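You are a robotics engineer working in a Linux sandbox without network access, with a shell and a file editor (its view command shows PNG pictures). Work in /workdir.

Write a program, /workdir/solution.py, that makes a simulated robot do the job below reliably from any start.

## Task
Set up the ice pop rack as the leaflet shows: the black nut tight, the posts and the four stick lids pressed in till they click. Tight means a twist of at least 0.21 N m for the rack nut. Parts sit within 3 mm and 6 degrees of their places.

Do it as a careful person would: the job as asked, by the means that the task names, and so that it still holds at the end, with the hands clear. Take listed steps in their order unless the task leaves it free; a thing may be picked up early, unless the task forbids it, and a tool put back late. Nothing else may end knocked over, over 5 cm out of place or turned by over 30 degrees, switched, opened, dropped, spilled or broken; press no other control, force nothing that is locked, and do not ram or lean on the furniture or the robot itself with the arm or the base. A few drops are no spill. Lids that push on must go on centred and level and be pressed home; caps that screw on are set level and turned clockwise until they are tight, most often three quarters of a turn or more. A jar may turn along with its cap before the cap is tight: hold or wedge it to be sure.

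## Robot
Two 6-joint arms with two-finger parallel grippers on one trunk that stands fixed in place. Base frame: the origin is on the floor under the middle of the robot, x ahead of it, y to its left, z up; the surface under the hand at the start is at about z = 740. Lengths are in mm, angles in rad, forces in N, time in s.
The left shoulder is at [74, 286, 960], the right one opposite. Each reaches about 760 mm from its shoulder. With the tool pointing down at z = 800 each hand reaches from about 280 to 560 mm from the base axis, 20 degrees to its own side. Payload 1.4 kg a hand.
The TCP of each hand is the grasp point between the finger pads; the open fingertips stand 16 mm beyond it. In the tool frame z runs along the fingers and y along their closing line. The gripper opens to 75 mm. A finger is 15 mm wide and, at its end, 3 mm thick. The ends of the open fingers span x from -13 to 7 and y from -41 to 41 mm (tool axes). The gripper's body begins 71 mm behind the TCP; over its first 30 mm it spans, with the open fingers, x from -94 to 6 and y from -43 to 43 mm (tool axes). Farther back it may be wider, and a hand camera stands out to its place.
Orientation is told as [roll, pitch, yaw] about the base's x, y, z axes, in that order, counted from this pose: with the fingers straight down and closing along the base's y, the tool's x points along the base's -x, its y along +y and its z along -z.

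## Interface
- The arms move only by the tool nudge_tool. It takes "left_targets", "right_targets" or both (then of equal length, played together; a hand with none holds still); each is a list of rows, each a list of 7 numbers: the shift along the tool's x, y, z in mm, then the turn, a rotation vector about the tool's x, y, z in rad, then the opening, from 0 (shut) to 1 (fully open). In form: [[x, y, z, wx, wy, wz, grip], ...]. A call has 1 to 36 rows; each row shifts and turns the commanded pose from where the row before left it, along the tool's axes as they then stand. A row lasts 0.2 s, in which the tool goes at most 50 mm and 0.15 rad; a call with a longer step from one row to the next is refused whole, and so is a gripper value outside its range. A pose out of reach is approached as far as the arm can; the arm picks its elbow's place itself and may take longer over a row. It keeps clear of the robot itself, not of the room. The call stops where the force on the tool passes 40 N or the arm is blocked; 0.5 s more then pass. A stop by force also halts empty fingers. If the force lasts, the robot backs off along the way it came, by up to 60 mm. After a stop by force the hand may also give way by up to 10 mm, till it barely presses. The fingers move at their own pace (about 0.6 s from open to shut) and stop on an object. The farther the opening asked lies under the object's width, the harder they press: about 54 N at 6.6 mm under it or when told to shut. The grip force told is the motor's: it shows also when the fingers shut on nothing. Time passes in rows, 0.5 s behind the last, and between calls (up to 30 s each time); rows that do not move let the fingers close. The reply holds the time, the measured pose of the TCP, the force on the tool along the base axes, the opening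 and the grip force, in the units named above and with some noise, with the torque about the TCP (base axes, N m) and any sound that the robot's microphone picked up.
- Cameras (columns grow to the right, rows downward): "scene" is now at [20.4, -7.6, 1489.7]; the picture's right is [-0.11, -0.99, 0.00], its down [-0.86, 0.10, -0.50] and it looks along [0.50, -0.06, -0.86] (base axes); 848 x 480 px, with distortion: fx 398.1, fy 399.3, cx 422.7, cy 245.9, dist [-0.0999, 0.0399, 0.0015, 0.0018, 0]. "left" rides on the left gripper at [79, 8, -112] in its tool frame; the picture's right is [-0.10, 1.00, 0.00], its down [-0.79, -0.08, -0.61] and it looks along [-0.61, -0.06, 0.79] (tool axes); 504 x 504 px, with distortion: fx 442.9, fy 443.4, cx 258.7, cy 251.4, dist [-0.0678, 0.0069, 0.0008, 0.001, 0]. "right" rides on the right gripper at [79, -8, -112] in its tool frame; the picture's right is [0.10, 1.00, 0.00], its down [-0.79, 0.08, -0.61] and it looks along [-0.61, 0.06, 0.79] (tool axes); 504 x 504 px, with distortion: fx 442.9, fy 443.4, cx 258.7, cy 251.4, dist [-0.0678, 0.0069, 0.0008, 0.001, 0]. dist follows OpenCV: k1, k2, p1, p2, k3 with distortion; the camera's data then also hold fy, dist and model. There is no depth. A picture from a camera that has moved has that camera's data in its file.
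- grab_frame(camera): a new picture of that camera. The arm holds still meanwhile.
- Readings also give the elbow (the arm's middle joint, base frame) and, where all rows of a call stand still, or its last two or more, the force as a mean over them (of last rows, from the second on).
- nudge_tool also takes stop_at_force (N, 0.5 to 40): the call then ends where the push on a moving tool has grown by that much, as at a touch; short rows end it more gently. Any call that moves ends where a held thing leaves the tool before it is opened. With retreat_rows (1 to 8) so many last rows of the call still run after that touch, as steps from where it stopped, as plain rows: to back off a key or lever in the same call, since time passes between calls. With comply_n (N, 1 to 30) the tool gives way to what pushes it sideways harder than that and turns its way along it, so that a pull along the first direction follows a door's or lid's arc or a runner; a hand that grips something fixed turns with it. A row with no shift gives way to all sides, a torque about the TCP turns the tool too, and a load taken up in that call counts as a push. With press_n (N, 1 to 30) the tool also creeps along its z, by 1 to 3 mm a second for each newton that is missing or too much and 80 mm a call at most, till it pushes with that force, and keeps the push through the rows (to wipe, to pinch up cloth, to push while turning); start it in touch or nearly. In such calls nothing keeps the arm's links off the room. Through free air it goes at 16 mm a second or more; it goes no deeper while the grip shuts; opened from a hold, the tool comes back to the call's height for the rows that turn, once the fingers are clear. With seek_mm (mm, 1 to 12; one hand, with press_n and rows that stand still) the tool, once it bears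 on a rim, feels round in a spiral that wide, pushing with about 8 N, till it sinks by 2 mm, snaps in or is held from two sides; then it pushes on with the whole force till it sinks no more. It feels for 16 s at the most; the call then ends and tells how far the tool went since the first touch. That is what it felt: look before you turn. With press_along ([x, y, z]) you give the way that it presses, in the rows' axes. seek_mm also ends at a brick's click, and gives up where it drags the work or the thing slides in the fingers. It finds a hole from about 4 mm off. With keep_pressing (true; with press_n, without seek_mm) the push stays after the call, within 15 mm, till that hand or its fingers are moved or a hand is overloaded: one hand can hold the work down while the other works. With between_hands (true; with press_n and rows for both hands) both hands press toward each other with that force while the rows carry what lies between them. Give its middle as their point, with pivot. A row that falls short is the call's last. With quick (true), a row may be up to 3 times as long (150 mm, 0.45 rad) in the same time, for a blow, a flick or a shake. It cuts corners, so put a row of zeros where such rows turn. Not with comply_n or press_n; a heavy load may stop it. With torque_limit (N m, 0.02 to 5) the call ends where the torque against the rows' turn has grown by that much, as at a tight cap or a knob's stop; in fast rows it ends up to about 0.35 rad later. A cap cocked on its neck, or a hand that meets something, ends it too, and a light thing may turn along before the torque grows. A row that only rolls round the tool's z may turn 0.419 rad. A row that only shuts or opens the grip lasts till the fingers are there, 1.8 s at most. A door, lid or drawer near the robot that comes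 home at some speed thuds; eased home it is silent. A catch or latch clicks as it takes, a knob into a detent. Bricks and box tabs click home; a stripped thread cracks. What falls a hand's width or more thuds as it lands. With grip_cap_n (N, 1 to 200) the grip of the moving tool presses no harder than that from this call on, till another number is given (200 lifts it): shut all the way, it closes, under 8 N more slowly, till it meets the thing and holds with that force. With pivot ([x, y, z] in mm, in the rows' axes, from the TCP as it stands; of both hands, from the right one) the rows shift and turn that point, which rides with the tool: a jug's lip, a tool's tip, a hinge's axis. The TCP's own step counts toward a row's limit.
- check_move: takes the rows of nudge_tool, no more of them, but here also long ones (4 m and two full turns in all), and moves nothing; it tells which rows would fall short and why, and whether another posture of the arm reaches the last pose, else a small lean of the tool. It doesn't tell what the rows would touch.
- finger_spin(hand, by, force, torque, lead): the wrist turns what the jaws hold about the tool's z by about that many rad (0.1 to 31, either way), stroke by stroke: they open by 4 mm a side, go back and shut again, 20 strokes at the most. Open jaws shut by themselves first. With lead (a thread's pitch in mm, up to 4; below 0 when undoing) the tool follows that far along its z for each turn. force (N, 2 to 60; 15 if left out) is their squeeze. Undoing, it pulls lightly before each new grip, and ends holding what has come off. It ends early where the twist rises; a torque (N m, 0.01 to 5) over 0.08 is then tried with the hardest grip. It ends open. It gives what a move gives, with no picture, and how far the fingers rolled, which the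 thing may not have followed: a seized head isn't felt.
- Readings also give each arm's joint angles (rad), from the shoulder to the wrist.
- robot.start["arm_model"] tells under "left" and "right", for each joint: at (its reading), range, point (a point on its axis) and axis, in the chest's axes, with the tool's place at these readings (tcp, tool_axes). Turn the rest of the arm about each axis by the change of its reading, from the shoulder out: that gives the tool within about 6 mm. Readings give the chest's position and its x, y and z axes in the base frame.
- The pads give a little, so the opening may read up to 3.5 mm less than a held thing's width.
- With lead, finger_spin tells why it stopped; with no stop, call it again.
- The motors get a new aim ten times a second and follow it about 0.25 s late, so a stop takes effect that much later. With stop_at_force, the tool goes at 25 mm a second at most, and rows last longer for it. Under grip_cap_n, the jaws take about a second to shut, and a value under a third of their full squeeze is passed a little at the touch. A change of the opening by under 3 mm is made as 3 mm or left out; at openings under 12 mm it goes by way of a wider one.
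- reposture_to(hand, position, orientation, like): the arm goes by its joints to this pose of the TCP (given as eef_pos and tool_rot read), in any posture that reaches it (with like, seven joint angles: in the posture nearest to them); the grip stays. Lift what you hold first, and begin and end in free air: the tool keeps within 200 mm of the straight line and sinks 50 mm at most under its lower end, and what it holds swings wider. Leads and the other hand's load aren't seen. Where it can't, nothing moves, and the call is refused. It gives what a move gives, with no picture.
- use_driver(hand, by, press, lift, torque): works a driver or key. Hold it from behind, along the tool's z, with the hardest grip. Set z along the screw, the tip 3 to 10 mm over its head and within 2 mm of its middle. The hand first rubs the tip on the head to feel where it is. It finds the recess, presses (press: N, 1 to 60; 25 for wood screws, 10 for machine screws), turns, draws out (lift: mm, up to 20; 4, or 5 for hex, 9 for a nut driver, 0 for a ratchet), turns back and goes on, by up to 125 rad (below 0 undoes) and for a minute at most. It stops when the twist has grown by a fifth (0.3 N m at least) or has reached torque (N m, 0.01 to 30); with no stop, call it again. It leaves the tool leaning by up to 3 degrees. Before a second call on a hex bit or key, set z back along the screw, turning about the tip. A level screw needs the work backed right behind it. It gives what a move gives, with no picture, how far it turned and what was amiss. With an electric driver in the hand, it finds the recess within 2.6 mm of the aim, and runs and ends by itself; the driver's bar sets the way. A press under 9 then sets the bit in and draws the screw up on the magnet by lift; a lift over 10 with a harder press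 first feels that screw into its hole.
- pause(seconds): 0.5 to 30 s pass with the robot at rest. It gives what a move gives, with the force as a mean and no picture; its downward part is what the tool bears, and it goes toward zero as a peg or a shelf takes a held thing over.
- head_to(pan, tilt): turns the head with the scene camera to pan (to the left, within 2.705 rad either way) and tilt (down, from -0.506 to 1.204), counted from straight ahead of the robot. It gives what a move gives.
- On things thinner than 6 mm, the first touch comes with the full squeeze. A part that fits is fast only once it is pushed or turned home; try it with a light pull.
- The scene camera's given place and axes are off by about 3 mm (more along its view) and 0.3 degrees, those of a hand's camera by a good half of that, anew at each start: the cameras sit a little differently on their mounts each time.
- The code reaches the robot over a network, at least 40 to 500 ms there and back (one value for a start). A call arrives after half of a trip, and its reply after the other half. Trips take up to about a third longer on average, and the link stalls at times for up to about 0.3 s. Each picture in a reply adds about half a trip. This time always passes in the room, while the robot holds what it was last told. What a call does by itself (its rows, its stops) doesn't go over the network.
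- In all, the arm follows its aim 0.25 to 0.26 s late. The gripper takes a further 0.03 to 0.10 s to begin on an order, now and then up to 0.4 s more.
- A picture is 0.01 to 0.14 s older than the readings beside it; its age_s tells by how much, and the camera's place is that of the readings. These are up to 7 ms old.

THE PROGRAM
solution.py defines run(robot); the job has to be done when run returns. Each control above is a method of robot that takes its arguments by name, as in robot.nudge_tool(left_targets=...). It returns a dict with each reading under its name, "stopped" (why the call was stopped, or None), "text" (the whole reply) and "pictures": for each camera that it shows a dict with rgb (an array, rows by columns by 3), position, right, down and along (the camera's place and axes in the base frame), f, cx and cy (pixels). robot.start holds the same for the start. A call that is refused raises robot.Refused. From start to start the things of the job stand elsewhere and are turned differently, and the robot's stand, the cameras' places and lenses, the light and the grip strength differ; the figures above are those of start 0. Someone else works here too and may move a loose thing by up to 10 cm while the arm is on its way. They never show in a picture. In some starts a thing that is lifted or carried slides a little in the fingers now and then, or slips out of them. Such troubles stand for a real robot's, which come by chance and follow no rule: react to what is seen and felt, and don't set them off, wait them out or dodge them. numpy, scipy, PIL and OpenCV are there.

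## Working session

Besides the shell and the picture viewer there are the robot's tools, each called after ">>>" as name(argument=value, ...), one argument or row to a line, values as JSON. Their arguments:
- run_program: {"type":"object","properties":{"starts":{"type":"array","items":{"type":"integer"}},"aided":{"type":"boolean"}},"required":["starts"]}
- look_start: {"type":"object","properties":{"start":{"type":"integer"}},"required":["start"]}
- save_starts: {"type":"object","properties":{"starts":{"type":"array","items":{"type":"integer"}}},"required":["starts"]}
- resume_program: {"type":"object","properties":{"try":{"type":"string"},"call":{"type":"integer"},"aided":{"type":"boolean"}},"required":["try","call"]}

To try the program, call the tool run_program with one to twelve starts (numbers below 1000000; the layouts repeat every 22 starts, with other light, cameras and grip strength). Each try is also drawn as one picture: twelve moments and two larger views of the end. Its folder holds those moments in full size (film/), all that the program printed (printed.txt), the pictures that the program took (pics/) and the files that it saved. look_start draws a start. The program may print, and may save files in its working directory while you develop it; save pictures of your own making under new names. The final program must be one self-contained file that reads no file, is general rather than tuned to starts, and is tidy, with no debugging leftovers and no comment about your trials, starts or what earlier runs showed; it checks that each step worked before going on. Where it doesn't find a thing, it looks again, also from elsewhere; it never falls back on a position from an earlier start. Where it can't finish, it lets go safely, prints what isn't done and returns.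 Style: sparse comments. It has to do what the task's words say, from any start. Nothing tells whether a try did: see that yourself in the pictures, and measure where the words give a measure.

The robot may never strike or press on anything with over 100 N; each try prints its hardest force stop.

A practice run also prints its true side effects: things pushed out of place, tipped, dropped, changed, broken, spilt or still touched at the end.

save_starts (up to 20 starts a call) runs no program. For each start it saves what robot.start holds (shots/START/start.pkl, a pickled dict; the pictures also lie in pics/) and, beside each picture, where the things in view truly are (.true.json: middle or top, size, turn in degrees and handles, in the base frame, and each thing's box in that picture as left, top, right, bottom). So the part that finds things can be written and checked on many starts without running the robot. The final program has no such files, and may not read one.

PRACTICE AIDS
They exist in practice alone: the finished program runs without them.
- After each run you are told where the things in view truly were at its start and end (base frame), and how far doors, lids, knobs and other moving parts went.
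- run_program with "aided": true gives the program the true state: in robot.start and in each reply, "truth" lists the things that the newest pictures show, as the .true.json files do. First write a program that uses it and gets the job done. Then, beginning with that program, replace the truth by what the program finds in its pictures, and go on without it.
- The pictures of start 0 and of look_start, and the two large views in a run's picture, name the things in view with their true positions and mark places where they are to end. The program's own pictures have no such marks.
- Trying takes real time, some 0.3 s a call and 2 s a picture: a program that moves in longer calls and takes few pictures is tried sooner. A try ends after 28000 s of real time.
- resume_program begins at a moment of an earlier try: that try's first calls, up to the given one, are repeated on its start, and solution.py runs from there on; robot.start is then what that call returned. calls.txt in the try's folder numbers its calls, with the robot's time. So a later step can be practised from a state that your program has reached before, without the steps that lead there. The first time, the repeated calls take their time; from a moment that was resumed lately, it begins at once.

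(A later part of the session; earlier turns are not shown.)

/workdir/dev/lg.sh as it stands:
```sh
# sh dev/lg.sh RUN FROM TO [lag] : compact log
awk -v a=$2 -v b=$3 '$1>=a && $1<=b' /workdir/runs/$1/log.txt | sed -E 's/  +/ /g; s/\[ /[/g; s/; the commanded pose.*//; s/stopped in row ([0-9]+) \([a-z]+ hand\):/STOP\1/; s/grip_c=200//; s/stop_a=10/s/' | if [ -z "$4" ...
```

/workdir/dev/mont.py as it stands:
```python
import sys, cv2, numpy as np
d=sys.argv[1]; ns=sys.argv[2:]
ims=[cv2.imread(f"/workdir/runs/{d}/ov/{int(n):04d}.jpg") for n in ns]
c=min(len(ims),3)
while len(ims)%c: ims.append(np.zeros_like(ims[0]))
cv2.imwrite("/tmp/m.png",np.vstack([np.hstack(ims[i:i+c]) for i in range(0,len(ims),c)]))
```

```bash
cd /workdir; cat src/d_space.py; cat src/g_plan.py
```

```text
# ---------------------------------------------------------------- free space

CELL = 2.5
CORNER = np.array([-120.0, -880.0])
GRID = (440, 704)
CELLS = np.stack(np.meshgrid(*[np.arange(n) * CELL + c for n, c in zip(GRID, CORNER)], indexing="ij"), -1)
GROWTH = [cv2.getStructuringElement(shape, (3, 3)) for shape in (cv2.MORPH_RECT, cv2.MORPH_CROSS)]


def cell_of(points):
    index = ((points[..., :2] - CORNER) / CELL + 0.5).astype(np.int32)
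    return np.clip(index[..., 0], 0, GRID[0] - 1), np.clip(index[..., 1], 0, GRID[1] - 1)


def robot_heights():
    x, y = CELLS[..., X], CELLS[..., Y]
    heights = np.full(GRID, TABLE, np.float32)
    heights[(x < 164) & (np.abs(y) < 460)] = 858
    heights[np.hypot(x - 60, np.abs(y) - 300) < 55] = 1010
    heights[np.hypot(x + 30, y) < 70] = 1600
    return heights


def blind_heights():
    """What to keep clear of before anything has been seen."""
    return np.maximum(robot_heights(), np.float32(np.where(CELLS[..., X] > 600, 1030, 880 * (CELLS[..., X] > 170))))


def stamp(heights, shape, pose):
    """Raises the height map to the top of a shape."""
    pieces = apply(pose, shape.slices.reshape(-1, 3)).reshape(shape.slices.shape)
    layer = np.zeros(GRID, np.float32)
    for piece in pieces[np.argsort(pieces[..., Z].max(1))]:
        hull = cv2.convexHull(np.int32((piece[:, 1::-1] - CORNER[::-1]) / CELL * 16))
        cv2.fillConvexPoly(layer, hull, float(piece[:, Z].max()), shift=4)
    return np.maximum(heights, layer)


class Space:
    """A height map of the obstacles, grown sideways in steps of one cell."""

    def __init__(self, heights):
        levels = [np.int16(np.round(heights * 10))]
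        for k in range(26):
            levels.append(cv2.dilate(levels[-1], GROWTH[k % 2]))
        self.levels = np.array(levels)

    def gap(self, balls, margin):
        """The least height of the balls over whatever lies within margin of them."""
        level = np.minimum((balls[..., 3] + margin) / CELL + 0.3, len(self.levels) - 1).astype(np.int32)
        return (balls[..., Z] - balls[..., 3] - self.levels[(level, *cell_of(balls))] / 10).min(-1)

    def in_sight(self, points, eyes):
        rise = np.array([12.0, 25, 40, 60, 80, 105, 130])[:, None]
        rays = (eyes - points)[..., None, :]
        steps = points[..., None, :] + rays * rise / np.maximum(rays[..., Z:], 150)
        return (steps[..., Z] * 10 > self.levels[0][cell_of(steps)]).all(-1)

    def route(self, arm, goal, hand, rng):
        """Postures that lead the arm to goal, clear of the obstacles; None if there are none."""
        ends = np.array([arm.q, goal])
        nodes = list(ends)
        for q in ends:
            tool = arm.frames(q)[6]
            inward = unit((shoulder(arm.side) - tool[:3, 3]) * [1, 1, 0])
            high = np.array([q[0], 0.1, 1.45, 0.9, np.pi / 2, q[5]])
            nodes += [q + share * (high - q) for share in (0.25, 0.5, 1)]
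            nodes += [arm.rough_joints(shift(*inward * pull + [0, 0, up]) @ tool)
                      for up, pull in ((35, 0), (80, 0), (80, 50), (140, 30))]
        for margin, extra in ((14, 0), (14, 14), (7, 14)):
            nodes += [ends[rng.integers(2)] + rng.normal(0, 0.3, 6) for _ in range(extra)]
            usable = nodes[:2] + [q for q in nodes[2:] if slack(q) > 0.05 and self.gap(arm.balls(q, hand), margin) > margin]
            route = self.cheapest(arm, usable, hand, margin)
            if route:
                return route
        return None

    def cheapest(self, arm, nodes, hand, margin):
        ends = arm.balls(np.array(nodes[:2]), hand)
        tight = np.minimum(self.gap(ends[:, :, None], 0), 0) - 0.5

        def free(a, b):
            balls = arm.balls(between(a, b, 0.025), hand)
            moved_by = norm(balls[:, None, :, :3] - ends[..., :3], axis=-1)
            needed = np.minimum((0.25 * moved_by - 2).min(1), margin)
            least = (0.25 * moved_by - 2 + tight).min(1)
            return (self.gap(balls[:, :, None], np.maximum(needed, 0)[..., None]) > np.minimum(least, margin)).all()

        def cost(a, b):
            return norm((nodes[a] - nodes[b]) * [1.5, 1.2, 1, 0.8, 0.8, 0.6]) + 0.15

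        queue, settled = [(0.0, 0.0, (0,))], set()
        while queue:
            _, spent, path = heapq.heappop(queue)
            at = path[-1]
            if at in settled or (len(path) > 1 and not free(nodes[path[-2]], nodes[at])):
                continue
            if at == 1:
                return [nodes[k] for k in path[1:]]
            settled.add(at)
            for k in set(range(len(nodes))) - settled:
                total = spent + cost(at, k)
                heapq.heappush(queue, (total + (cost(k, 1) if k != 1 else 0), total, path + (k,)))
        return None


# ---------------------------------------------------------------- planning

APPROACH, HOVER = 60.0, 10.0

# Where the jaws may close on a part: turn of the closing line, width, height on the part's axis,
# how far the fingertips reach past that, and a cost.
ALONG, ACROSS = 0.0, np.pi / 2
GRIPS = {
    "post": [(ALONG, 17.6, height, 8, 0) for height in (48, 60, 70)] + [(ALONG, 17.6, height, 4, 1) for height in (25, 60)],
    "nut": [(ALONG, 29, 15, 8, 0), (ALONG, 29, 16, 4, 1)],
    "round mold": [(ALONG, 40, 83, 8, 0), (ALONG, 40, 84, 4, 1.5), (ALONG, 30.3, 50, 6, 1), (ALONG, 27, 20, 6, 1.5)],
    "flat mold": [(ALONG, 47.4, 83, 8, 0), (ACROSS, 30, 83, 8, 0), (ALONG, 47.4, 84, 4, 1.5), (ACROSS, 30, 84, 4, 1.5),
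                  (ALONG, 37.6, 50, 5, 1), (ACROSS, 20.5, 50, 8, 1), (ALONG, 35.3, 20, 4, 1.5), (ACROSS, 17.8, 20, 8, 1.5)],
    "round lid": [(ALONG, 14, height, 5, 0) for height in (24, 32, 41)]
    + [(ALONG, 6.2, -22, 8, 1), (ALONG, 6.2, -36, 4, 2)],
    "flat lid": [(ACROSS, 8, height, 5, 0) for height in (24, 32, 41)] + [(ALONG, 17.8, height, 5, 0.7) for height in (24, 32, 41)]
    + [(ALONG, 10, -22, 8, 1), (ALONG, 10, -36, 4, 2), (ACROSS, 3, -24, 8, 2)],
}
# Crooked ways of coming at a part, which the closing jaws then turn into line.
SKEWS = about(PAD, twist(np.transpose(lattice([0], [0], [0], [0, -0.42, 0.42], [0], [0, -0.42, 0.42]))))

Grasps = namedtuple("Grasps", "poses widths costs")


class Berth(namedtuple("Berth", "host local gates stall cost")):
    """A pose in which a part may be let go: on a host thing, or on the table."""

    @property
    def pose(self):
        return self.host.pose @ self.local if self.host else self.local

    @property
    def hover(self):
        return self.gates[0] + HOVER + 6

    def holds(self, thing):
        """Whether the part is in this berth, if only loosely."""
        x, y, z = apply(inv(self.pose), thing.middle()) - thing.shape.middle
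        return np.hypot(x, y) < 9 and z < self.gates[0] - 2 and lean(inv(self.pose) @ thing.place()) < rad(20)


def seat_berth(rack, kind, x, cost=0.0):
    seat = SEATS[kind]
    return Berth(rack, shift(x, 0, seat.z + seat.drop), seat.gates, seat.stall, cost)


FINISHED = rack_shape([(kind, x) for kind, seat in SEATS.items() for x in seat.xs])


def symmetries(kind):
    count = 24 if is_round(kind) else 2
    return spin(Z, np.arange(count) * 2 * np.pi / count)


def pinch(turn, height, pitch, past):
    """The tool's pose in a part's frame when the fingertips reach so far past a point on the part's axis."""
    return spin(Z, turn) @ shift(z=height) @ spin(Y, pitch) @ DOWN @ shift(z=past - FINGER[0, 0])


def plate_grasps():
    """Through its holes, at its end, or across its width."""
    lengthwise, crosswise = (-ACROSS, ACROSS), (0, np.pi)
    for x, width, turns, past, cost in ((80, 23, lengthwise, 5, 0), (135.3, 41.5, lengthwise, 5, 1.5),
                                        (40, 56, crosswise, 5, 2), (120, 56, crosswise, 5, 3), (80, 23, lengthwise, 0, 4)):
        for turn in turns:
            for pitch in 0.145 * np.arange(-6, 7):
                costs = np.r_[cost + abs(abs(pitch) - 0.4), np.full(len(SKEWS) - 1, np.inf)]
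                yield shift(x=x) @ pinch(turn, 2.5, pitch, past or 1.5 - 8 * abs(np.sin(pitch))), width, costs


def part_grasps(kind):
    shape = SHAPES[kind]
    for turn, width, height, past, cost in GRIPS[kind]:
        others = np.array([not b.z0 < height < b.z1 for b in shape.blocks if not b.hole])
        jaws = [carry(shift(z=-np.arange(0.0, 50, 12)), hand_balls(width + play)).reshape(-1, 4) for play in (14, 26)]
        for pitch in rad(np.arange(-150, 151, 10)):
            pose = pinch(turn, height, pitch, past)
            closed = shape.clearance(carry(pose, hand_balls(width)))[others]
            if closed.min() > 0.8 and shape.clearance(carry(pose, jaws[0])).min() > 2:
                crooked = np.where(shape.clearance(carry(pose @ SKEWS[1:], jaws[1])).min(-1) > 2, 14, np.inf)
                end_on = "mold" in kind and abs(unit(apply(pose, CAMERA) - shape.middle)[Z]) > np.cos(rad(18))
                yield pose, width, cost + 0.5 * min(pitch**2, 3) + 1.5 * end_on + np.r_[0, crooked]


@cache
def grasps(kind):
    """The ways to hold a part, each in all its symmetric forms and with a cost for each skew."""
    poses, widths, costs = map(np.array, zip(*(plate_grasps() if kind == "plate" else part_grasps(kind))))
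    return Grasps(symmetries(kind) @ poses[:, None], widths, costs)


def leverage(kind, grasp):
    """The cost of pressing a part home with the soft wrist standing off its axis."""
    return (kind in CLICKING) * (norm(apply(grasp, WRIST - [0, 0, WRIST_DROP])[..., :2], axis=-1) / 70) ** 2


def rate(arm, space, tools, width, lift, play=7.0, reserve=1):
    """What it costs to come to these tool poses with the jaws play mm wider than width, and to lift from them.

    With reserve, some room is kept for a part that will not lie in the hand quite as planned.
    """
    costs = np.full(len(tools), np.inf)
    lifts = shift(z=lift + np.zeros(len(tools)))
    q = arm.rough_joints(np.array([tools, tools @ shift(z=-APPROACH), lifts @ tools]))
    room = slack(q).min(0)
    hands = (np.vstack([hand_balls(width + play) - [0, 0, back, 0] for back in (0, 12, 32)]),
             hand_balls(OPEN) + [0, 0, 0, 3], hand_balls(width))
    usable = np.nonzero(room > 0.035 * (1 + reserve))[0]
    for k in np.array_split(usable, len(usable) // 400 + 1) if len(usable) else ():
        balls = np.concatenate([arm.balls(joints[k], hand) for joints, hand in zip(q, hands)], 1)
        for margin, cost in ((1.5 * reserve - 1, 2.5), (3, 0.6), (6, 0.0)):
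            free = space.gap(balls, margin) > min(margin, 3)
            k, balls = k[free], balls[free]
            costs[k] = cost + 5 * np.maximum(0.3 - room[k], 0)
    return costs


def free_spots(world, space, radius):
    x, y = lattice(np.arange(max(world.rack.middle()[X] - 130, 250), world.rack.middle()[X] + 220, 45),
                   world.rack.middle()[Y] + np.arange(-600, 601, 45))
    points = np.c_[x, y, np.full(len(x), TABLE)]
    disc = np.vstack([np.c_[ring(r), np.full((RING, 2), (21, 20))] for r in np.arange(radius - 20, 0, -35)] + [[0, 0, 21, 20]])
    return points[space.gap(carry(shift(*points.T), disc), 5) > 0]


class Plan:
    """The cheapest way to take a part to a berth, regrasping it on the way if need be."""

    def __init__(self, world, thing, taboo, finished=False):
        self.world, self.thing, self.taboo = world, thing, taboo
        self.space, self.grasps = world.space([thing], FINISHED if finished else None), grasps(thing.kind)
        start, lift = thing.grounded()[None], np.array([self.lift()])
        self.picks = np.array([self.table(start, lift, 0.65, skew)[0] for skew in range(len(SKEWS))])
        self.cost = np.inf

    def solve(self, goal, spare=(), aside=False):
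        """With aside, the part is only to be put out of the way, where it can be fetched later."""
        self.berths = [goal]
        if np.isinf(self.picks.min()):
            return self
        tables = self.berth_tables([goal]) + leverage(self.thing.kind, self.grasps.poses[:, 0])
        if aside:
            self.space = self.world.space([self.thing], FINISHED)
        for more, enough in ((lambda: list(spare), 6), (self.stands, 12), (self.beds, 0)):
            berths = more()
            self.berths += berths
            tables = np.concatenate([tables, self.berth_tables(berths)])
            costs = np.array([berth.cost for berth in self.berths])
            self.to_go = np.r_[0, np.full(len(costs) - 1, np.inf)]
            for _ in range(4):
                holding = (tables + self.to_go[:, None, None]).min(0)
                self.to_go[1:] = ((tables + holding).min((1, 2)) + costs)[1:]
            if aside:
                on_rack = [berth.host is goal.host for berth in self.berths]
                self.to_go = np.where(on_rack, np.inf, np.minimum(self.to_go, costs + 20) / 2)
            total = self.picks + (tables + self.to_go[:, None, None]).min(0)[..., None]
            self.cost = total.min()
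            if self.cost < enough:
                break
        k, a, c, s = np.unravel_index(total.argmin(), total.shape)
        self.arm, self.grasp, self.width = self.world.arms[a], self.grasps.poses[c, s], self.grasps.widths[c]
        self.skew = int(k)
        return self

    def tool(self):
        return self.thing.grounded() @ self.grasp @ SKEWS[self.skew]

    def lift(self):
        """How far the part has to rise to come free."""
        if "lid" in self.thing.kind and lean(self.thing.pose) < 0.5:
            return 57 + HOVER
        return 76 + HOVER if self.thing.middle()[Z] > TABLE + 56 and "mold" in self.thing.kind else 25.0

    def table(self, poses, lifts, slant, skew=0):
        """Costs by pose, arm, grasp and symmetric form; slant limits how far the closing line dips."""
        forms, own = self.grasps.poses @ SKEWS[skew], self.grasps.costs[:, skew] / 2
        dips = np.einsum("nk,cskj->ncsj", np.float32(poses[:, Z, :3]), np.float32(forms[..., :3, Y:3]))
        fair = (np.abs(dips[..., 0]) < slant) & (dips[..., 1] < 0.2) & np.isfinite(own)[:, None]
        costs = np.full((len(poses), 2, *fair.shape[1:]), np.inf, np.float32)
        for a, arm in enumerate(self.world.arms):
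            near = norm(poses[:, :3, 3] - shoulder(arm.side), axis=1) < 850
            for width in set(self.grasps.widths):
                n, c, s = np.nonzero(fair & near[:, None, None] & (self.grasps.widths == width)[:, None])
                if len(n):
                    costs[n, a, c, s] = (self.rate(arm, poses[n] @ forms[c, s], width + 12 * (skew > 0), lifts[n])
                                         + own[c] + 2 * np.abs(dips[n, c, s, 0]))
        return costs

    def rate(self, arm, tools, width, lift, reserve=1):
        costs = rate(arm, self.space, tools, width, lift, reserve=reserve)
        for failed_arm, failed in self.taboo:
            distance, angle = apart(failed, tools)
            costs += (failed_arm is arm) * 2.5 * np.exp(-(distance / 30) ** 2 - (angle / 0.3) ** 2)
        return costs

    def berth_tables(self, berths):
        poses = np.array([berth.pose for berth in berths]).reshape(-1, 4, 4)
        return self.table(poses, np.array([berth.hover + 4 for berth in berths]), 0.1).min(-1)

    def table_berths(self, wanted, turns, radius, cost):
        kind, spots, berths = self.thing.kind, free_spots(self.world, self.space, radius), []
        for rest in filter(wanted, rests(kind)):
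            rest = shift(*apply(rest, self.thing.shape.middle) * [-1, -1, 0]) @ rest
            for spot in spots[::len(spots) // 30 + 1]:
                risk = self.world.brink(spot) + lean(rest) * is_round(kind)
                berths += [Berth(None, shift(*spot) @ spin(Z, turn) @ rest, (5,), 7, cost + risk)
                           for turn in headings(kind, rest, turns)]
        return berths

    def stands(self):
        """Berths that leave the part upright."""
        kind, world = self.thing.kind, self.world
        if kind in ("nut", "round mold", "flat mold"):
            return self.table_berths(lambda rest: rest[Z, Z] > 0.99, 8, 45, 3)
        berths = [Berth(host, local, (depth,), 4, 3.5) for host, local, depth in world.holders(kind)]
        return [berth for berth in berths if not world.in_the_way(self.thing.shape, berth.pose, self.thing)]

    def beds(self):
        """Berths that leave the part lying."""
        kind = self.thing.kind
        if kind == "plate":
            return []
        steady = min((rest for rest in rests(kind) if abs(rest[Z, Z]) < 0.9), key=lambda rest: -lean(rest) - abs(rest[Z, X]))
        return self.table_berths(lambda rest: np.allclose(rest, steady), 12, 62, 4.5)

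    def berth_for(self):
        """The best berth for the part as the arm really holds it, turned to suit; and whether it is the goal."""
        thing, forms = self.thing, symmetries(self.thing.kind)
        usable = np.nonzero(np.isfinite(self.to_go))[0]
        tools = np.array([self.berths[k].pose for k in usable])[:, None] @ forms @ inv(thing.pose)
        lifts = np.repeat([self.berths[k].hover for k in usable], len(forms))
        costs = self.rate(self.arm, tools.reshape(-1, 4, 4), self.width, lifts, 0).reshape(len(usable), -1)
        costs += np.where(np.abs(tools[..., Z, Y]) < 0.3, 0.2 * norm(self.arm.rough_joints(tools) - self.arm.q, axis=-1), np.inf)
        costs += np.where(usable, self.to_go[usable], leverage(thing.kind, inv(thing.pose)))[:, None]
        if np.isinf(costs.min()):
            raise Setback(f"there is no place for the {thing.kind} as it is held")
        k, s = np.unravel_index(costs.argmin(), costs.shape)
        berth = self.berths[usable[k]]
        return berth._replace(local=berth.local @ forms[s]), usable[k] == 0
```

```bash
cd /workdir; W=190 sh dev/lg.sh 019_start39 40 145 | grep -v " - [lr] " | head -90; W=190 sh dev/lg.sh 019_start39 52 64
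```

```text
 44 113.1 J.press left
 52 123.8 STATE [('post', 142.0)] cpu 34
 52 123.8 J.install post
 52 123.8 J.pick post[288. 423.2 793.2] l0 left w18 pitch10 skew0 cost0.0
 54 129.4 look 0.2s mold board 0.81 d0.7; flat mold 0.76 d0.8; post 0.67 d0.9;
 60 137.7 look 1.1s mold board 0.80 d0.6; flat mold 0.76 d0.6; post 0.65 d0.2;
 60 137.7 J.put post[287.6 423.4 817. ] l1 left w18 pitch10 skew0 cost0.0
 61 140.4 !! SETBACK the left arm was stopped: STOP4 the held thing left the tool
 61 140.4 J.let_go left
 61 140.4 W.lose post[327.8 324.2 856.9] l1
 62 141.5 J.install post
 62 141.5 J.scan (39, 3) 2
 64 144.2 look 0.6s plate 0.65 d1.5; mold board 0.75 d1.5; round mold 0.89 d2.7; BAD base 0.47/0.46
 66 147.0 look 0.3s base 0.57 d2.4; mold board 0.80 d1.7; round mold 0.90 d1.7; nut 0.83 d1.4;
 66 147.0 J.scan (129, 3) 4
 68 154.4 look 0.2s mold board 0.77 d0.5; flat mold 0.79 d0.6;
 70 159.2 look 0.3s mold board 0.83 d0.5; flat mold 0.82 d2.7; round mold 0.90 d1.1; round mold 0.82 d0.7;
 73 170.2 look 0.4s base 0.85 d0.5; plate 0.77 d0.5; mold board 0.70 d0.3; flat lid 0.80 d0.9; round mold 0.77 d0.8; nut 0.84 d0.6;
 75 172.5 look 0.3s base 0.93 d1.5; plate 0.84 d1.6; mold board 0.76 d1.4; flat mold 0.83 d2.7; round mold 0.85 d1.7; round mold 0.77 d1.4; nut 0.82 d1.3;
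 75 172.5 J.scan (462, 3) 10
 78 191.3 look 0.3s base 0.84 d2.1; plate 0.75 d2.3; lid board 0.66 d2.9; flat lid 0.65 d3.1; round lid 0.78 d2.6; round lid 0.72 d3.0;
 80 194.3 look 0.3s base 0.68 d3.0; plate 0.75 d3.2; mold board 0.83 d2.3; round mold 0.85 d2.6; round mold 0.86 d2.4;
 82 197.6 look 0.2s mold board 0.77 d1.3; flat mold 0.77 d0.8;
 84 200.1 look 0.2s mold board 0.74 d1.4; flat mold 0.75 d1.1;
 86 205.3 look 0.3s base 0.68 d1.6; plate 0.72 d2.0; lid board 0.76 d2.0; flat lid 0.75 d2.6; flat lid 0.76 d1.4; round lid 0.83 d2.1; round lid 0.84 d2.7;
 88 210.9 look 0.4s base 0.71 d2.6; plate 0.76 d2.7; lid board 0.84 d4.3; flat mold 0.83 d2.1; round lid 0.76 d3.2; round mold 0.88 d2.0; round mold 0.84 d1.8; nut 0.89 d2.3;
 91 220.2 look 0.2s round lid 0.89 d1.8;
 93 222.8 look 0.2s
 95 230.2 look 0.3s lid board 0.78 d1.1; round lid 0.83 d1.6;
 97 234.7 look 0.3s base 0.65 d1.4; plate 0.68 d1.8; mold board 0.67 d2.1; flat lid 0.60 d1.2; nut 0.80 d1.3;
 97 234.7 J.scan (462, 3) 10
100 263.6 look 0.3s base 0.72 d2.1; plate 0.69 d2.4; lid board 0.67 d2.3; flat lid 0.84 d2.1; round lid 0.80 d2.4; round lid 0.82 d2.5;
102 267.3 look 0.3s plate 0.82 d1.3; mold board 0.64 d0.7; flat mold 0.79 d1.1; round mold 0.79 d0.9; round mold 0.77 d0.8;
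104 272.8 look 0.3s mold board 0.78 d0.7; flat mold 0.71 d0.7; round mold 0.94 d1.2; round mold 0.90 d0.6; nut 0.81 d0.6;
106 275.0 look 0.2s mold board 0.77 d0.9; round mold 0.70 d0.9;
108 278.4 look 0.2s base 0.93 d1.5; plate 0.87 d1.9; flat mold 0.81 d2.2; round lid 0.79 d2.2;
111 288.7 look 0.4s base 0.67 d0.7; plate 0.74 d0.7; mold board 0.65 d0.7; flat mold 0.83 d0.7; flat lid 0.87 d0.7; round lid 0.81 d0.7; round mold 0.85 d0.7; round mold 0.80 d0.7; nut 0.80 
113 293.2 look 0.3s base 0.70 d4.0; plate 0.66 d4.3; lid board 0.88 d3.0; flat lid 0.84 d3.6; round lid 0.79 d3.8; round lid 0.81 d3.0;
115 298.7 look 0.3s lid board 0.82 d1.6; flat lid 0.83 d1.2; round lid 0.84 d1.8;
117 302.0 look 0.2s lid board 0.69 d0.9; round lid 0.81 d1.0;
119 304.8 look 0.2s
119 304.8 J.scan (462, 3) 10
122 330.5 look 0.3s base 0.73 d2.0; plate 0.72 d2.3; lid board 0.59 d2.1; flat lid 0.82 d1.6; round lid 0.80 d2.5;
124 333.2 look 0.3s base 0.87 d1.6; plate 0.76 d1.7; lid board 0.73 d1.6; round lid 0.84 d1.6;
126 337.2 look 0.2s mold board 0.80 d1.2; flat mold 0.81 d1.0;
128 343.6 look 0.3s base 0.69 d0.9; plate 0.65 d1.0; mold board 0.78 d0.5; round mold 0.93 d0.8; round mold 0.87 d0.6; nut 0.81 d0.8;
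130 346.7 look 0.3s mold board 0.90 d1.1; flat mold 0.84 d1.3; round mold 0.84 d1.2;
133 356.8 look 0.3s base 0.93 d1.3; plate 0.83 d1.4; mold board 0.71 d1.7; flat mold 0.80 d1.6; round mold 0.84 d1.6; round mold 0.74 d1.5; nut 0.86 d1.4;
135 360.7 look 0.2s lid board 0.83 d1.1; round lid 0.87 d1.0;
137 365.3 W.lose lid board[354.5 -267.6 773.1] l0
137 365.3 look 0.5s flat lid 0.64 d2.4; round lid 0.84 d3.4; BAD lid board 0.28/0.99
139 370.4 look 0.2s round lid 0.84 d2.2;
141 372.9 look 0.2s round lid 0.82 d0.3;
141 372.9 !! SETBACK a post was not found
141 372.9 J.install post
141 372.9 J.scan (39, 3) 2
143 398.7 look 0.2s flat lid 0.85 d2.0; round lid 0.81 d2.4;
145 405.9 look 0.2s flat lid 0.77 d1.3; round lid 0.83 d1.0;
145 405.9 !! SETBACK a post was not found
145 405.9 J.survey
145 405.9 J.scan (462, 3) 12
 52 123.8 - l 6 at [359.2 -83.3 888.8] F [0.4 -1. 0.1] Tz 0.00 w 25.7 
 52 123.8 STATE [('post', 142.0)] cpu 34
 52 123.8 J.install post
 52 123.8 J.pick post[288. 423.2 793.2] l0 left w18 pitch10 skew0 cost0.0
 53 129.4 - l 20 at [284.8 411.3 885.8] F [-1.5 -0.5 -0.9] Tz -0.03 w 74.9 
 54 129.4 look 0.2s mold board 0.81 d0.7; flat mold 0.76 d0.8; post 0.67 d0.9;
 55 131.2 - l 1 at [285.1 411.3 885.9] F [0.1 -0.5 0. ] Tz -0.03 w 31.9  
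 56 133.1 - l 6 at [286.6 418.5 846.4] F [-1.1 -0.9 -0.7] Tz 0.00 w 31.9 
 57 135.0 - l 6 at [287.8 421.8 828. ] F [0.1 0.4 0.5] Tz 0.05 w 31.9 s 
 58 136.2 - l 1 at [287.5 421.5 827.1] F [0.2 -0.8 0.5] Tz 0.00 w 16.3  
 59 137.7 - l 4 at [287.3 421.4 850.9] F [-1.1 0.5 -0.5] Tz 0.00 w 16.3 held [287.8 422.8 772.9] 
 60 137.7 look 1.1s mold board 0.80 d0.6; flat mold 0.76 d0.6; post 0.65 d0.2;
 60 137.7 J.put post[287.6 423.4 817. ] l1 left w18 pitch10 skew0 cost0.0
 61 140.4 - l 12 at [326.9 323. 890.8] F [0.3 -0.5 -0.1] Tz -0.01 w 0.0 held [328.2 324.4 812.9] STOP4 the held thing left the tool
 61 140.4 !! SETBACK the left arm was stopped: STOP4 the held thing left the tool
 61 140.4 J.let_go left
 61 140.4 W.lose post[327.8 324.2 856.9] l1
 62 141.5 - l 1 at [326.9 322.6 890.6] F [-0.1 -0.9 -0.3] Tz -0.01 w 13.9  
 62 141.5 J.install post
 62 141.5 J.scan (39, 3) 2
 63 144.2 - l 9 at [277.5 384.8 941. ] F [-0.1 -0.9 -0.7] Tz -0.01 w 74.9 
 64 144.2 look 0.6s plate 0.65 d1.5; mold board 0.75 d1.5; round mold 0.89 d2.7; BAD base 0.47/0.46
```

```bash
cd /workdir; python dev/mont.py 019_start39 54 60 64 68 70 82 84 106 2>&1 | tail -2; ls runs/019_start39 | head -20; cat src/b_shapes.py | head -150
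```

```text
calls.txt
film
film.png
lk
log.txt
ov
pics
printed.txt
solution.py
state_0026.pkl
state_0052.pkl
state_0171.pkl
state_0219.pkl
state_0267.pkl
# ---------------------------------------------------------------- shapes

RING = 24

# A prism or cone along z; a section is a radius or (half length, half width, corner radius).
Block = namedtuple("Block", "z0 z1 section top x y hole", defaults=(None, 0.0, 0.0, False))


def half_sizes(section):
    return np.array((section,) * 3 if np.isscalar(section) else section, float)


def ring(section):
    a, b, r = half_sizes(section)
    n = RING // 4
    if a == b == r:
        t, a, b, r = (np.arange(n) + 0.5) / n * np.pi / 2, *[r * 1.005] * 3
    else:
        t = np.linspace(0, np.pi / 2, n)
    quarter = np.c_[a - r + r * np.cos(t), b - r + r * np.sin(t)]
    return np.vstack([quarter, quarter[::-1] * [-1, 1], -quarter, quarter[::-1] * [1, -1]])


def moved(blocks, x, z):
    return [b._replace(z0=b.z0 + z, z1=b.z1 + z, x=b.x + x) for b in blocks]


def hole(z0, z1, section, x=0.0, y=0.0):
    return Block(z0, z1, section, None, x, y, True)


def tube(z0, z1, outer, inner, x=0.0, y=0.0):
    return [Block(z0, z1, outer, None, x, y), hole(z0, z1, inner, x, y)]


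Outline = namedtuple("Outline", "points tangents middles weights holes")


class Shape:
    def __init__(self, blocks, squeeze=np.eye(3)):
        self.blocks, self.roughness = blocks, 0.3
        self.holes = np.array([b.hole for b in blocks])
        self.cavities = np.array([b.hole and b.top is not None for b in blocks])
        self.rings = np.array([
            [np.c_[ring(section) + (b.x, b.y), np.full(RING, z)]
             for z, section in ((b.z0, b.section), (b.z1, b.top or b.section))]
            for b in blocks
        ]) @ squeeze
        low, high = self.rings[:, 0], self.rings[:, 1]
        sides = unit(np.cross(np.roll(low + high, -1, 1) - low - high, high - low))
        caps = np.broadcast_to([[0, 0, -1.0], [0, 0, 1.0]], (len(blocks), 2, 3))
        self.normals = np.concatenate([sides, caps], 1)
        self.offsets = np.c_[(sides * low).sum(-1), -low[:, 0, Z], high[:, 0, Z]]
        self.middles = self.rings.mean((1, 2))
        self.radii = norm(self.rings - self.middles[:, None, None], axis=-1).max((1, 2))
        self.hulls = self.rings[~self.holes].reshape(-1, 2 * RING, 3)
        self.corners = self.hulls.reshape(-1, 3)
        self.middle = (self.corners.min(0) + self.corners.max(0)) / 2
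        self.radius = norm(self.corners - self.middle, axis=1).max()

    def hides(self, points, eye):
        """Which points the shape hides from the eye."""
        for normals, offsets in zip(self.normals[self.cavities], self.offsets[self.cavities]):
            mouth = points + (eye - points) * (offsets[-1] - points[:, Z:]) / (eye[Z] - points[:, Z:])
            inside = (np.array([points, mouth]) @ normals.T < offsets + 0.2).all((0, 2))
            points = np.where(inside[:, None], mouth, points)
        rays = eye - points
        to_middle = self.middles - points[:, None]
        along = np.maximum(np.einsum("nsk,nk->ns", to_middle, unit(rays)), 0)
        n, s = np.nonzero(((to_middle**2).sum(-1) - along**2 < self.radii**2) & ~self.holes)
        height = np.einsum("mfk,mk->mf", self.normals[s], points[n]) - self.offsets[s] + 0.1
        slope = np.einsum("mfk,mk->mf", self.normals[s], rays[n])
        t = -height / np.where(np.abs(slope) < 1e-9, 1e-9, slope)
        enters = np.where(slope < 0, t, 0).max(1, initial=0)
        hidden = np.zeros(len(points), bool)
        hidden[n[enters < np.where(slope < 0, 1, t).min(1, initial=1)]] = True
        return hidden

    def clearance(self, balls):
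        """Roughly how far the balls stay from each solid block."""
        solid = ~self.holes
        heights = np.einsum("sfk,...nk->...nsf", self.normals[solid], balls[..., :3]) - self.offsets[solid]
        return (heights.max(-1) - balls[..., 3:]).min(-2)

    def outline(self, eye, step):
        """Points on the edges that face the eye, step rad apart; creases weigh less than contours."""
        front = self.normals @ eye > self.offsets
        sides, caps, solid = front[:, None, :RING], front[:, RING:, None], ~self.holes[:, None, None]
        rims = np.where(solid, np.where(sides & caps, 0.4, sides | caps), 1.0 * caps)
        rims[self.cavities, 0] = 2 * rims[self.cavities, 1]
        uprights = (sides != np.roll(sides, 1, -1)) & solid
        weights = np.concatenate([rims, uprights], 1)
        starts = np.concatenate([self.rings, self.rings[:, :1]], 1)[weights > 0]
        ends = np.concatenate([np.roll(self.rings, -1, 2), self.rings[:, 1:]], 1)[weights > 0]
        lengths = norm(unit(starts - eye) - unit(ends - eye), axis=1)
        total = np.cumsum(lengths)
        marks = np.arange(step / 2, total[-1], step)
        e = np.searchsorted(total, marks)
        points = ends[e] + (starts - ends)[e] * ((total[e] - marks) / lengths[e])[:, None]
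        block = np.nonzero(weights)[0][e]
        middles = self.middles[block]
        middles = np.where(self.holes[block, None], points + (points - middles) * [1, 1, 0], middles)
        return Outline(points, unit(ends - starts)[e], middles, weights[weights > 0][e], self.holes[block])

    @cached_property
    def slices(self):
        """The blocks cut into short pieces."""
        pieces = []
        for low, high in self.rings[~self.holes]:
            cuts = np.linspace(low, high, int((high[0, Z] - low[0, Z]) / 9) + 2)
            pieces += [np.vstack(pair) for pair in zip(cuts, cuts[1:])]
        return np.array(pieces)

    @cached_property
    def balls(self):
        """Small balls (x, y, z, radius) on the skin."""
        points = []
        for piece in self.slices.reshape(-1, RING, 3):
            for a, b in zip(piece, np.roll(piece, -1, 0)):
                points += list(np.linspace(a, b, int(norm(b - a) / 8) + 1, endpoint=False))
        points = np.array(points)
        points = points[np.unique(np.round(points / 10), axis=0, return_index=True)[1]]
        return np.c_[points, np.full(len(points), 1.0)]


BOTH = (-1, 1)
POST_X, ROUND_X, FLAT_X = 142.0, 54.0, 103.0
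BOARD, REST = 7.7, 14.0
HOLDERS = ((0.0, -80.0), (-50.0, -80.0))
TUBES = [(36.0 * s, 48.0 * t) for s in BOTH for t in BOTH]

SHAPES = {kind: Shape(blocks) for kind, blocks in {
    "base": [Block(0, BOARD, (165, 55, 14.4)), Block(BOARD, 88, 7.7), Block(88, 106, 3.9)]
    + [b for s in BOTH for b in tube(BOARD, 21, 12, 6.4, s * POST_X)],
    "plate": tube(0, 5, (156, 28, 8.7), 4.5) + [
        hole(0, 5, section, s * x) for s in BOTH
        for x, section in ((POST_X, 4.9), (ROUND_X, 16.5), (FLAT_X, (11.5, 20.3, 0.3)))],
    "plate rest": [Block(0, 5, (100, 6, 0.3))] + [Block(0, REST, (5, 28, 0.3), x=80 * s) for s in BOTH],
    "mold board": [Block(0, BOARD, (80, 125, 12.4))]
    + [b for s in BOTH for b in tube(BOARD, 29.6, 19, 15.8, 39 * s, 79.2)]
    + [b for s in BOTH for b in tube(BOARD, 29.6, (14, 23, 0.3), (10, 19, 0.3), 38 * s)]
    + [b for at in HOLDERS for b in tube(BOARD, 19.5, 9.5, 6.5, *at)],
    "lid board": [Block(0, BOARD, (75, 95, 12))] + [b for at in TUBES for b in tube(BOARD, 66, 10.9, 6.3, *at)],
    "post": [Block(0, 11, 5.9), Block(11, 78, 8.8), Block(78, 86.6, 4.4), Block(86.6, 88, 4.4, 3.1)],
    "nut": tube(0, 5, 9, 4.2) + tube(5, 22, 14.4, 4.2),
    "round mold": [Block(0, 76, 12.5, 16.5), Block(76, 88, 20), Block(2.5, 88, 10, 14, hole=True)],
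    "flat mold": [Block(0, 76, (8, 16.9, 3.5), (11.4, 19.8, 3.5)), Block(76, 88, (15, 23.7, 5.7)),
                  Block(2.5, 88, (5.6, 14.5, 2), (8.8, 17.6, 2.5), hole=True)],
    "round lid": [Block(-49.7, 1.2, 3.1), Block(1.2, 7.1, 13), Block(7.1, 10.9, 20.9), Block(10.9, 50, 7)],
    "flat lid": [Block(-49.6, 1.2, (1.5, 5, 0.6)), Block(1.2, 7.1, (7.7, 16.9, 0.6)),
```

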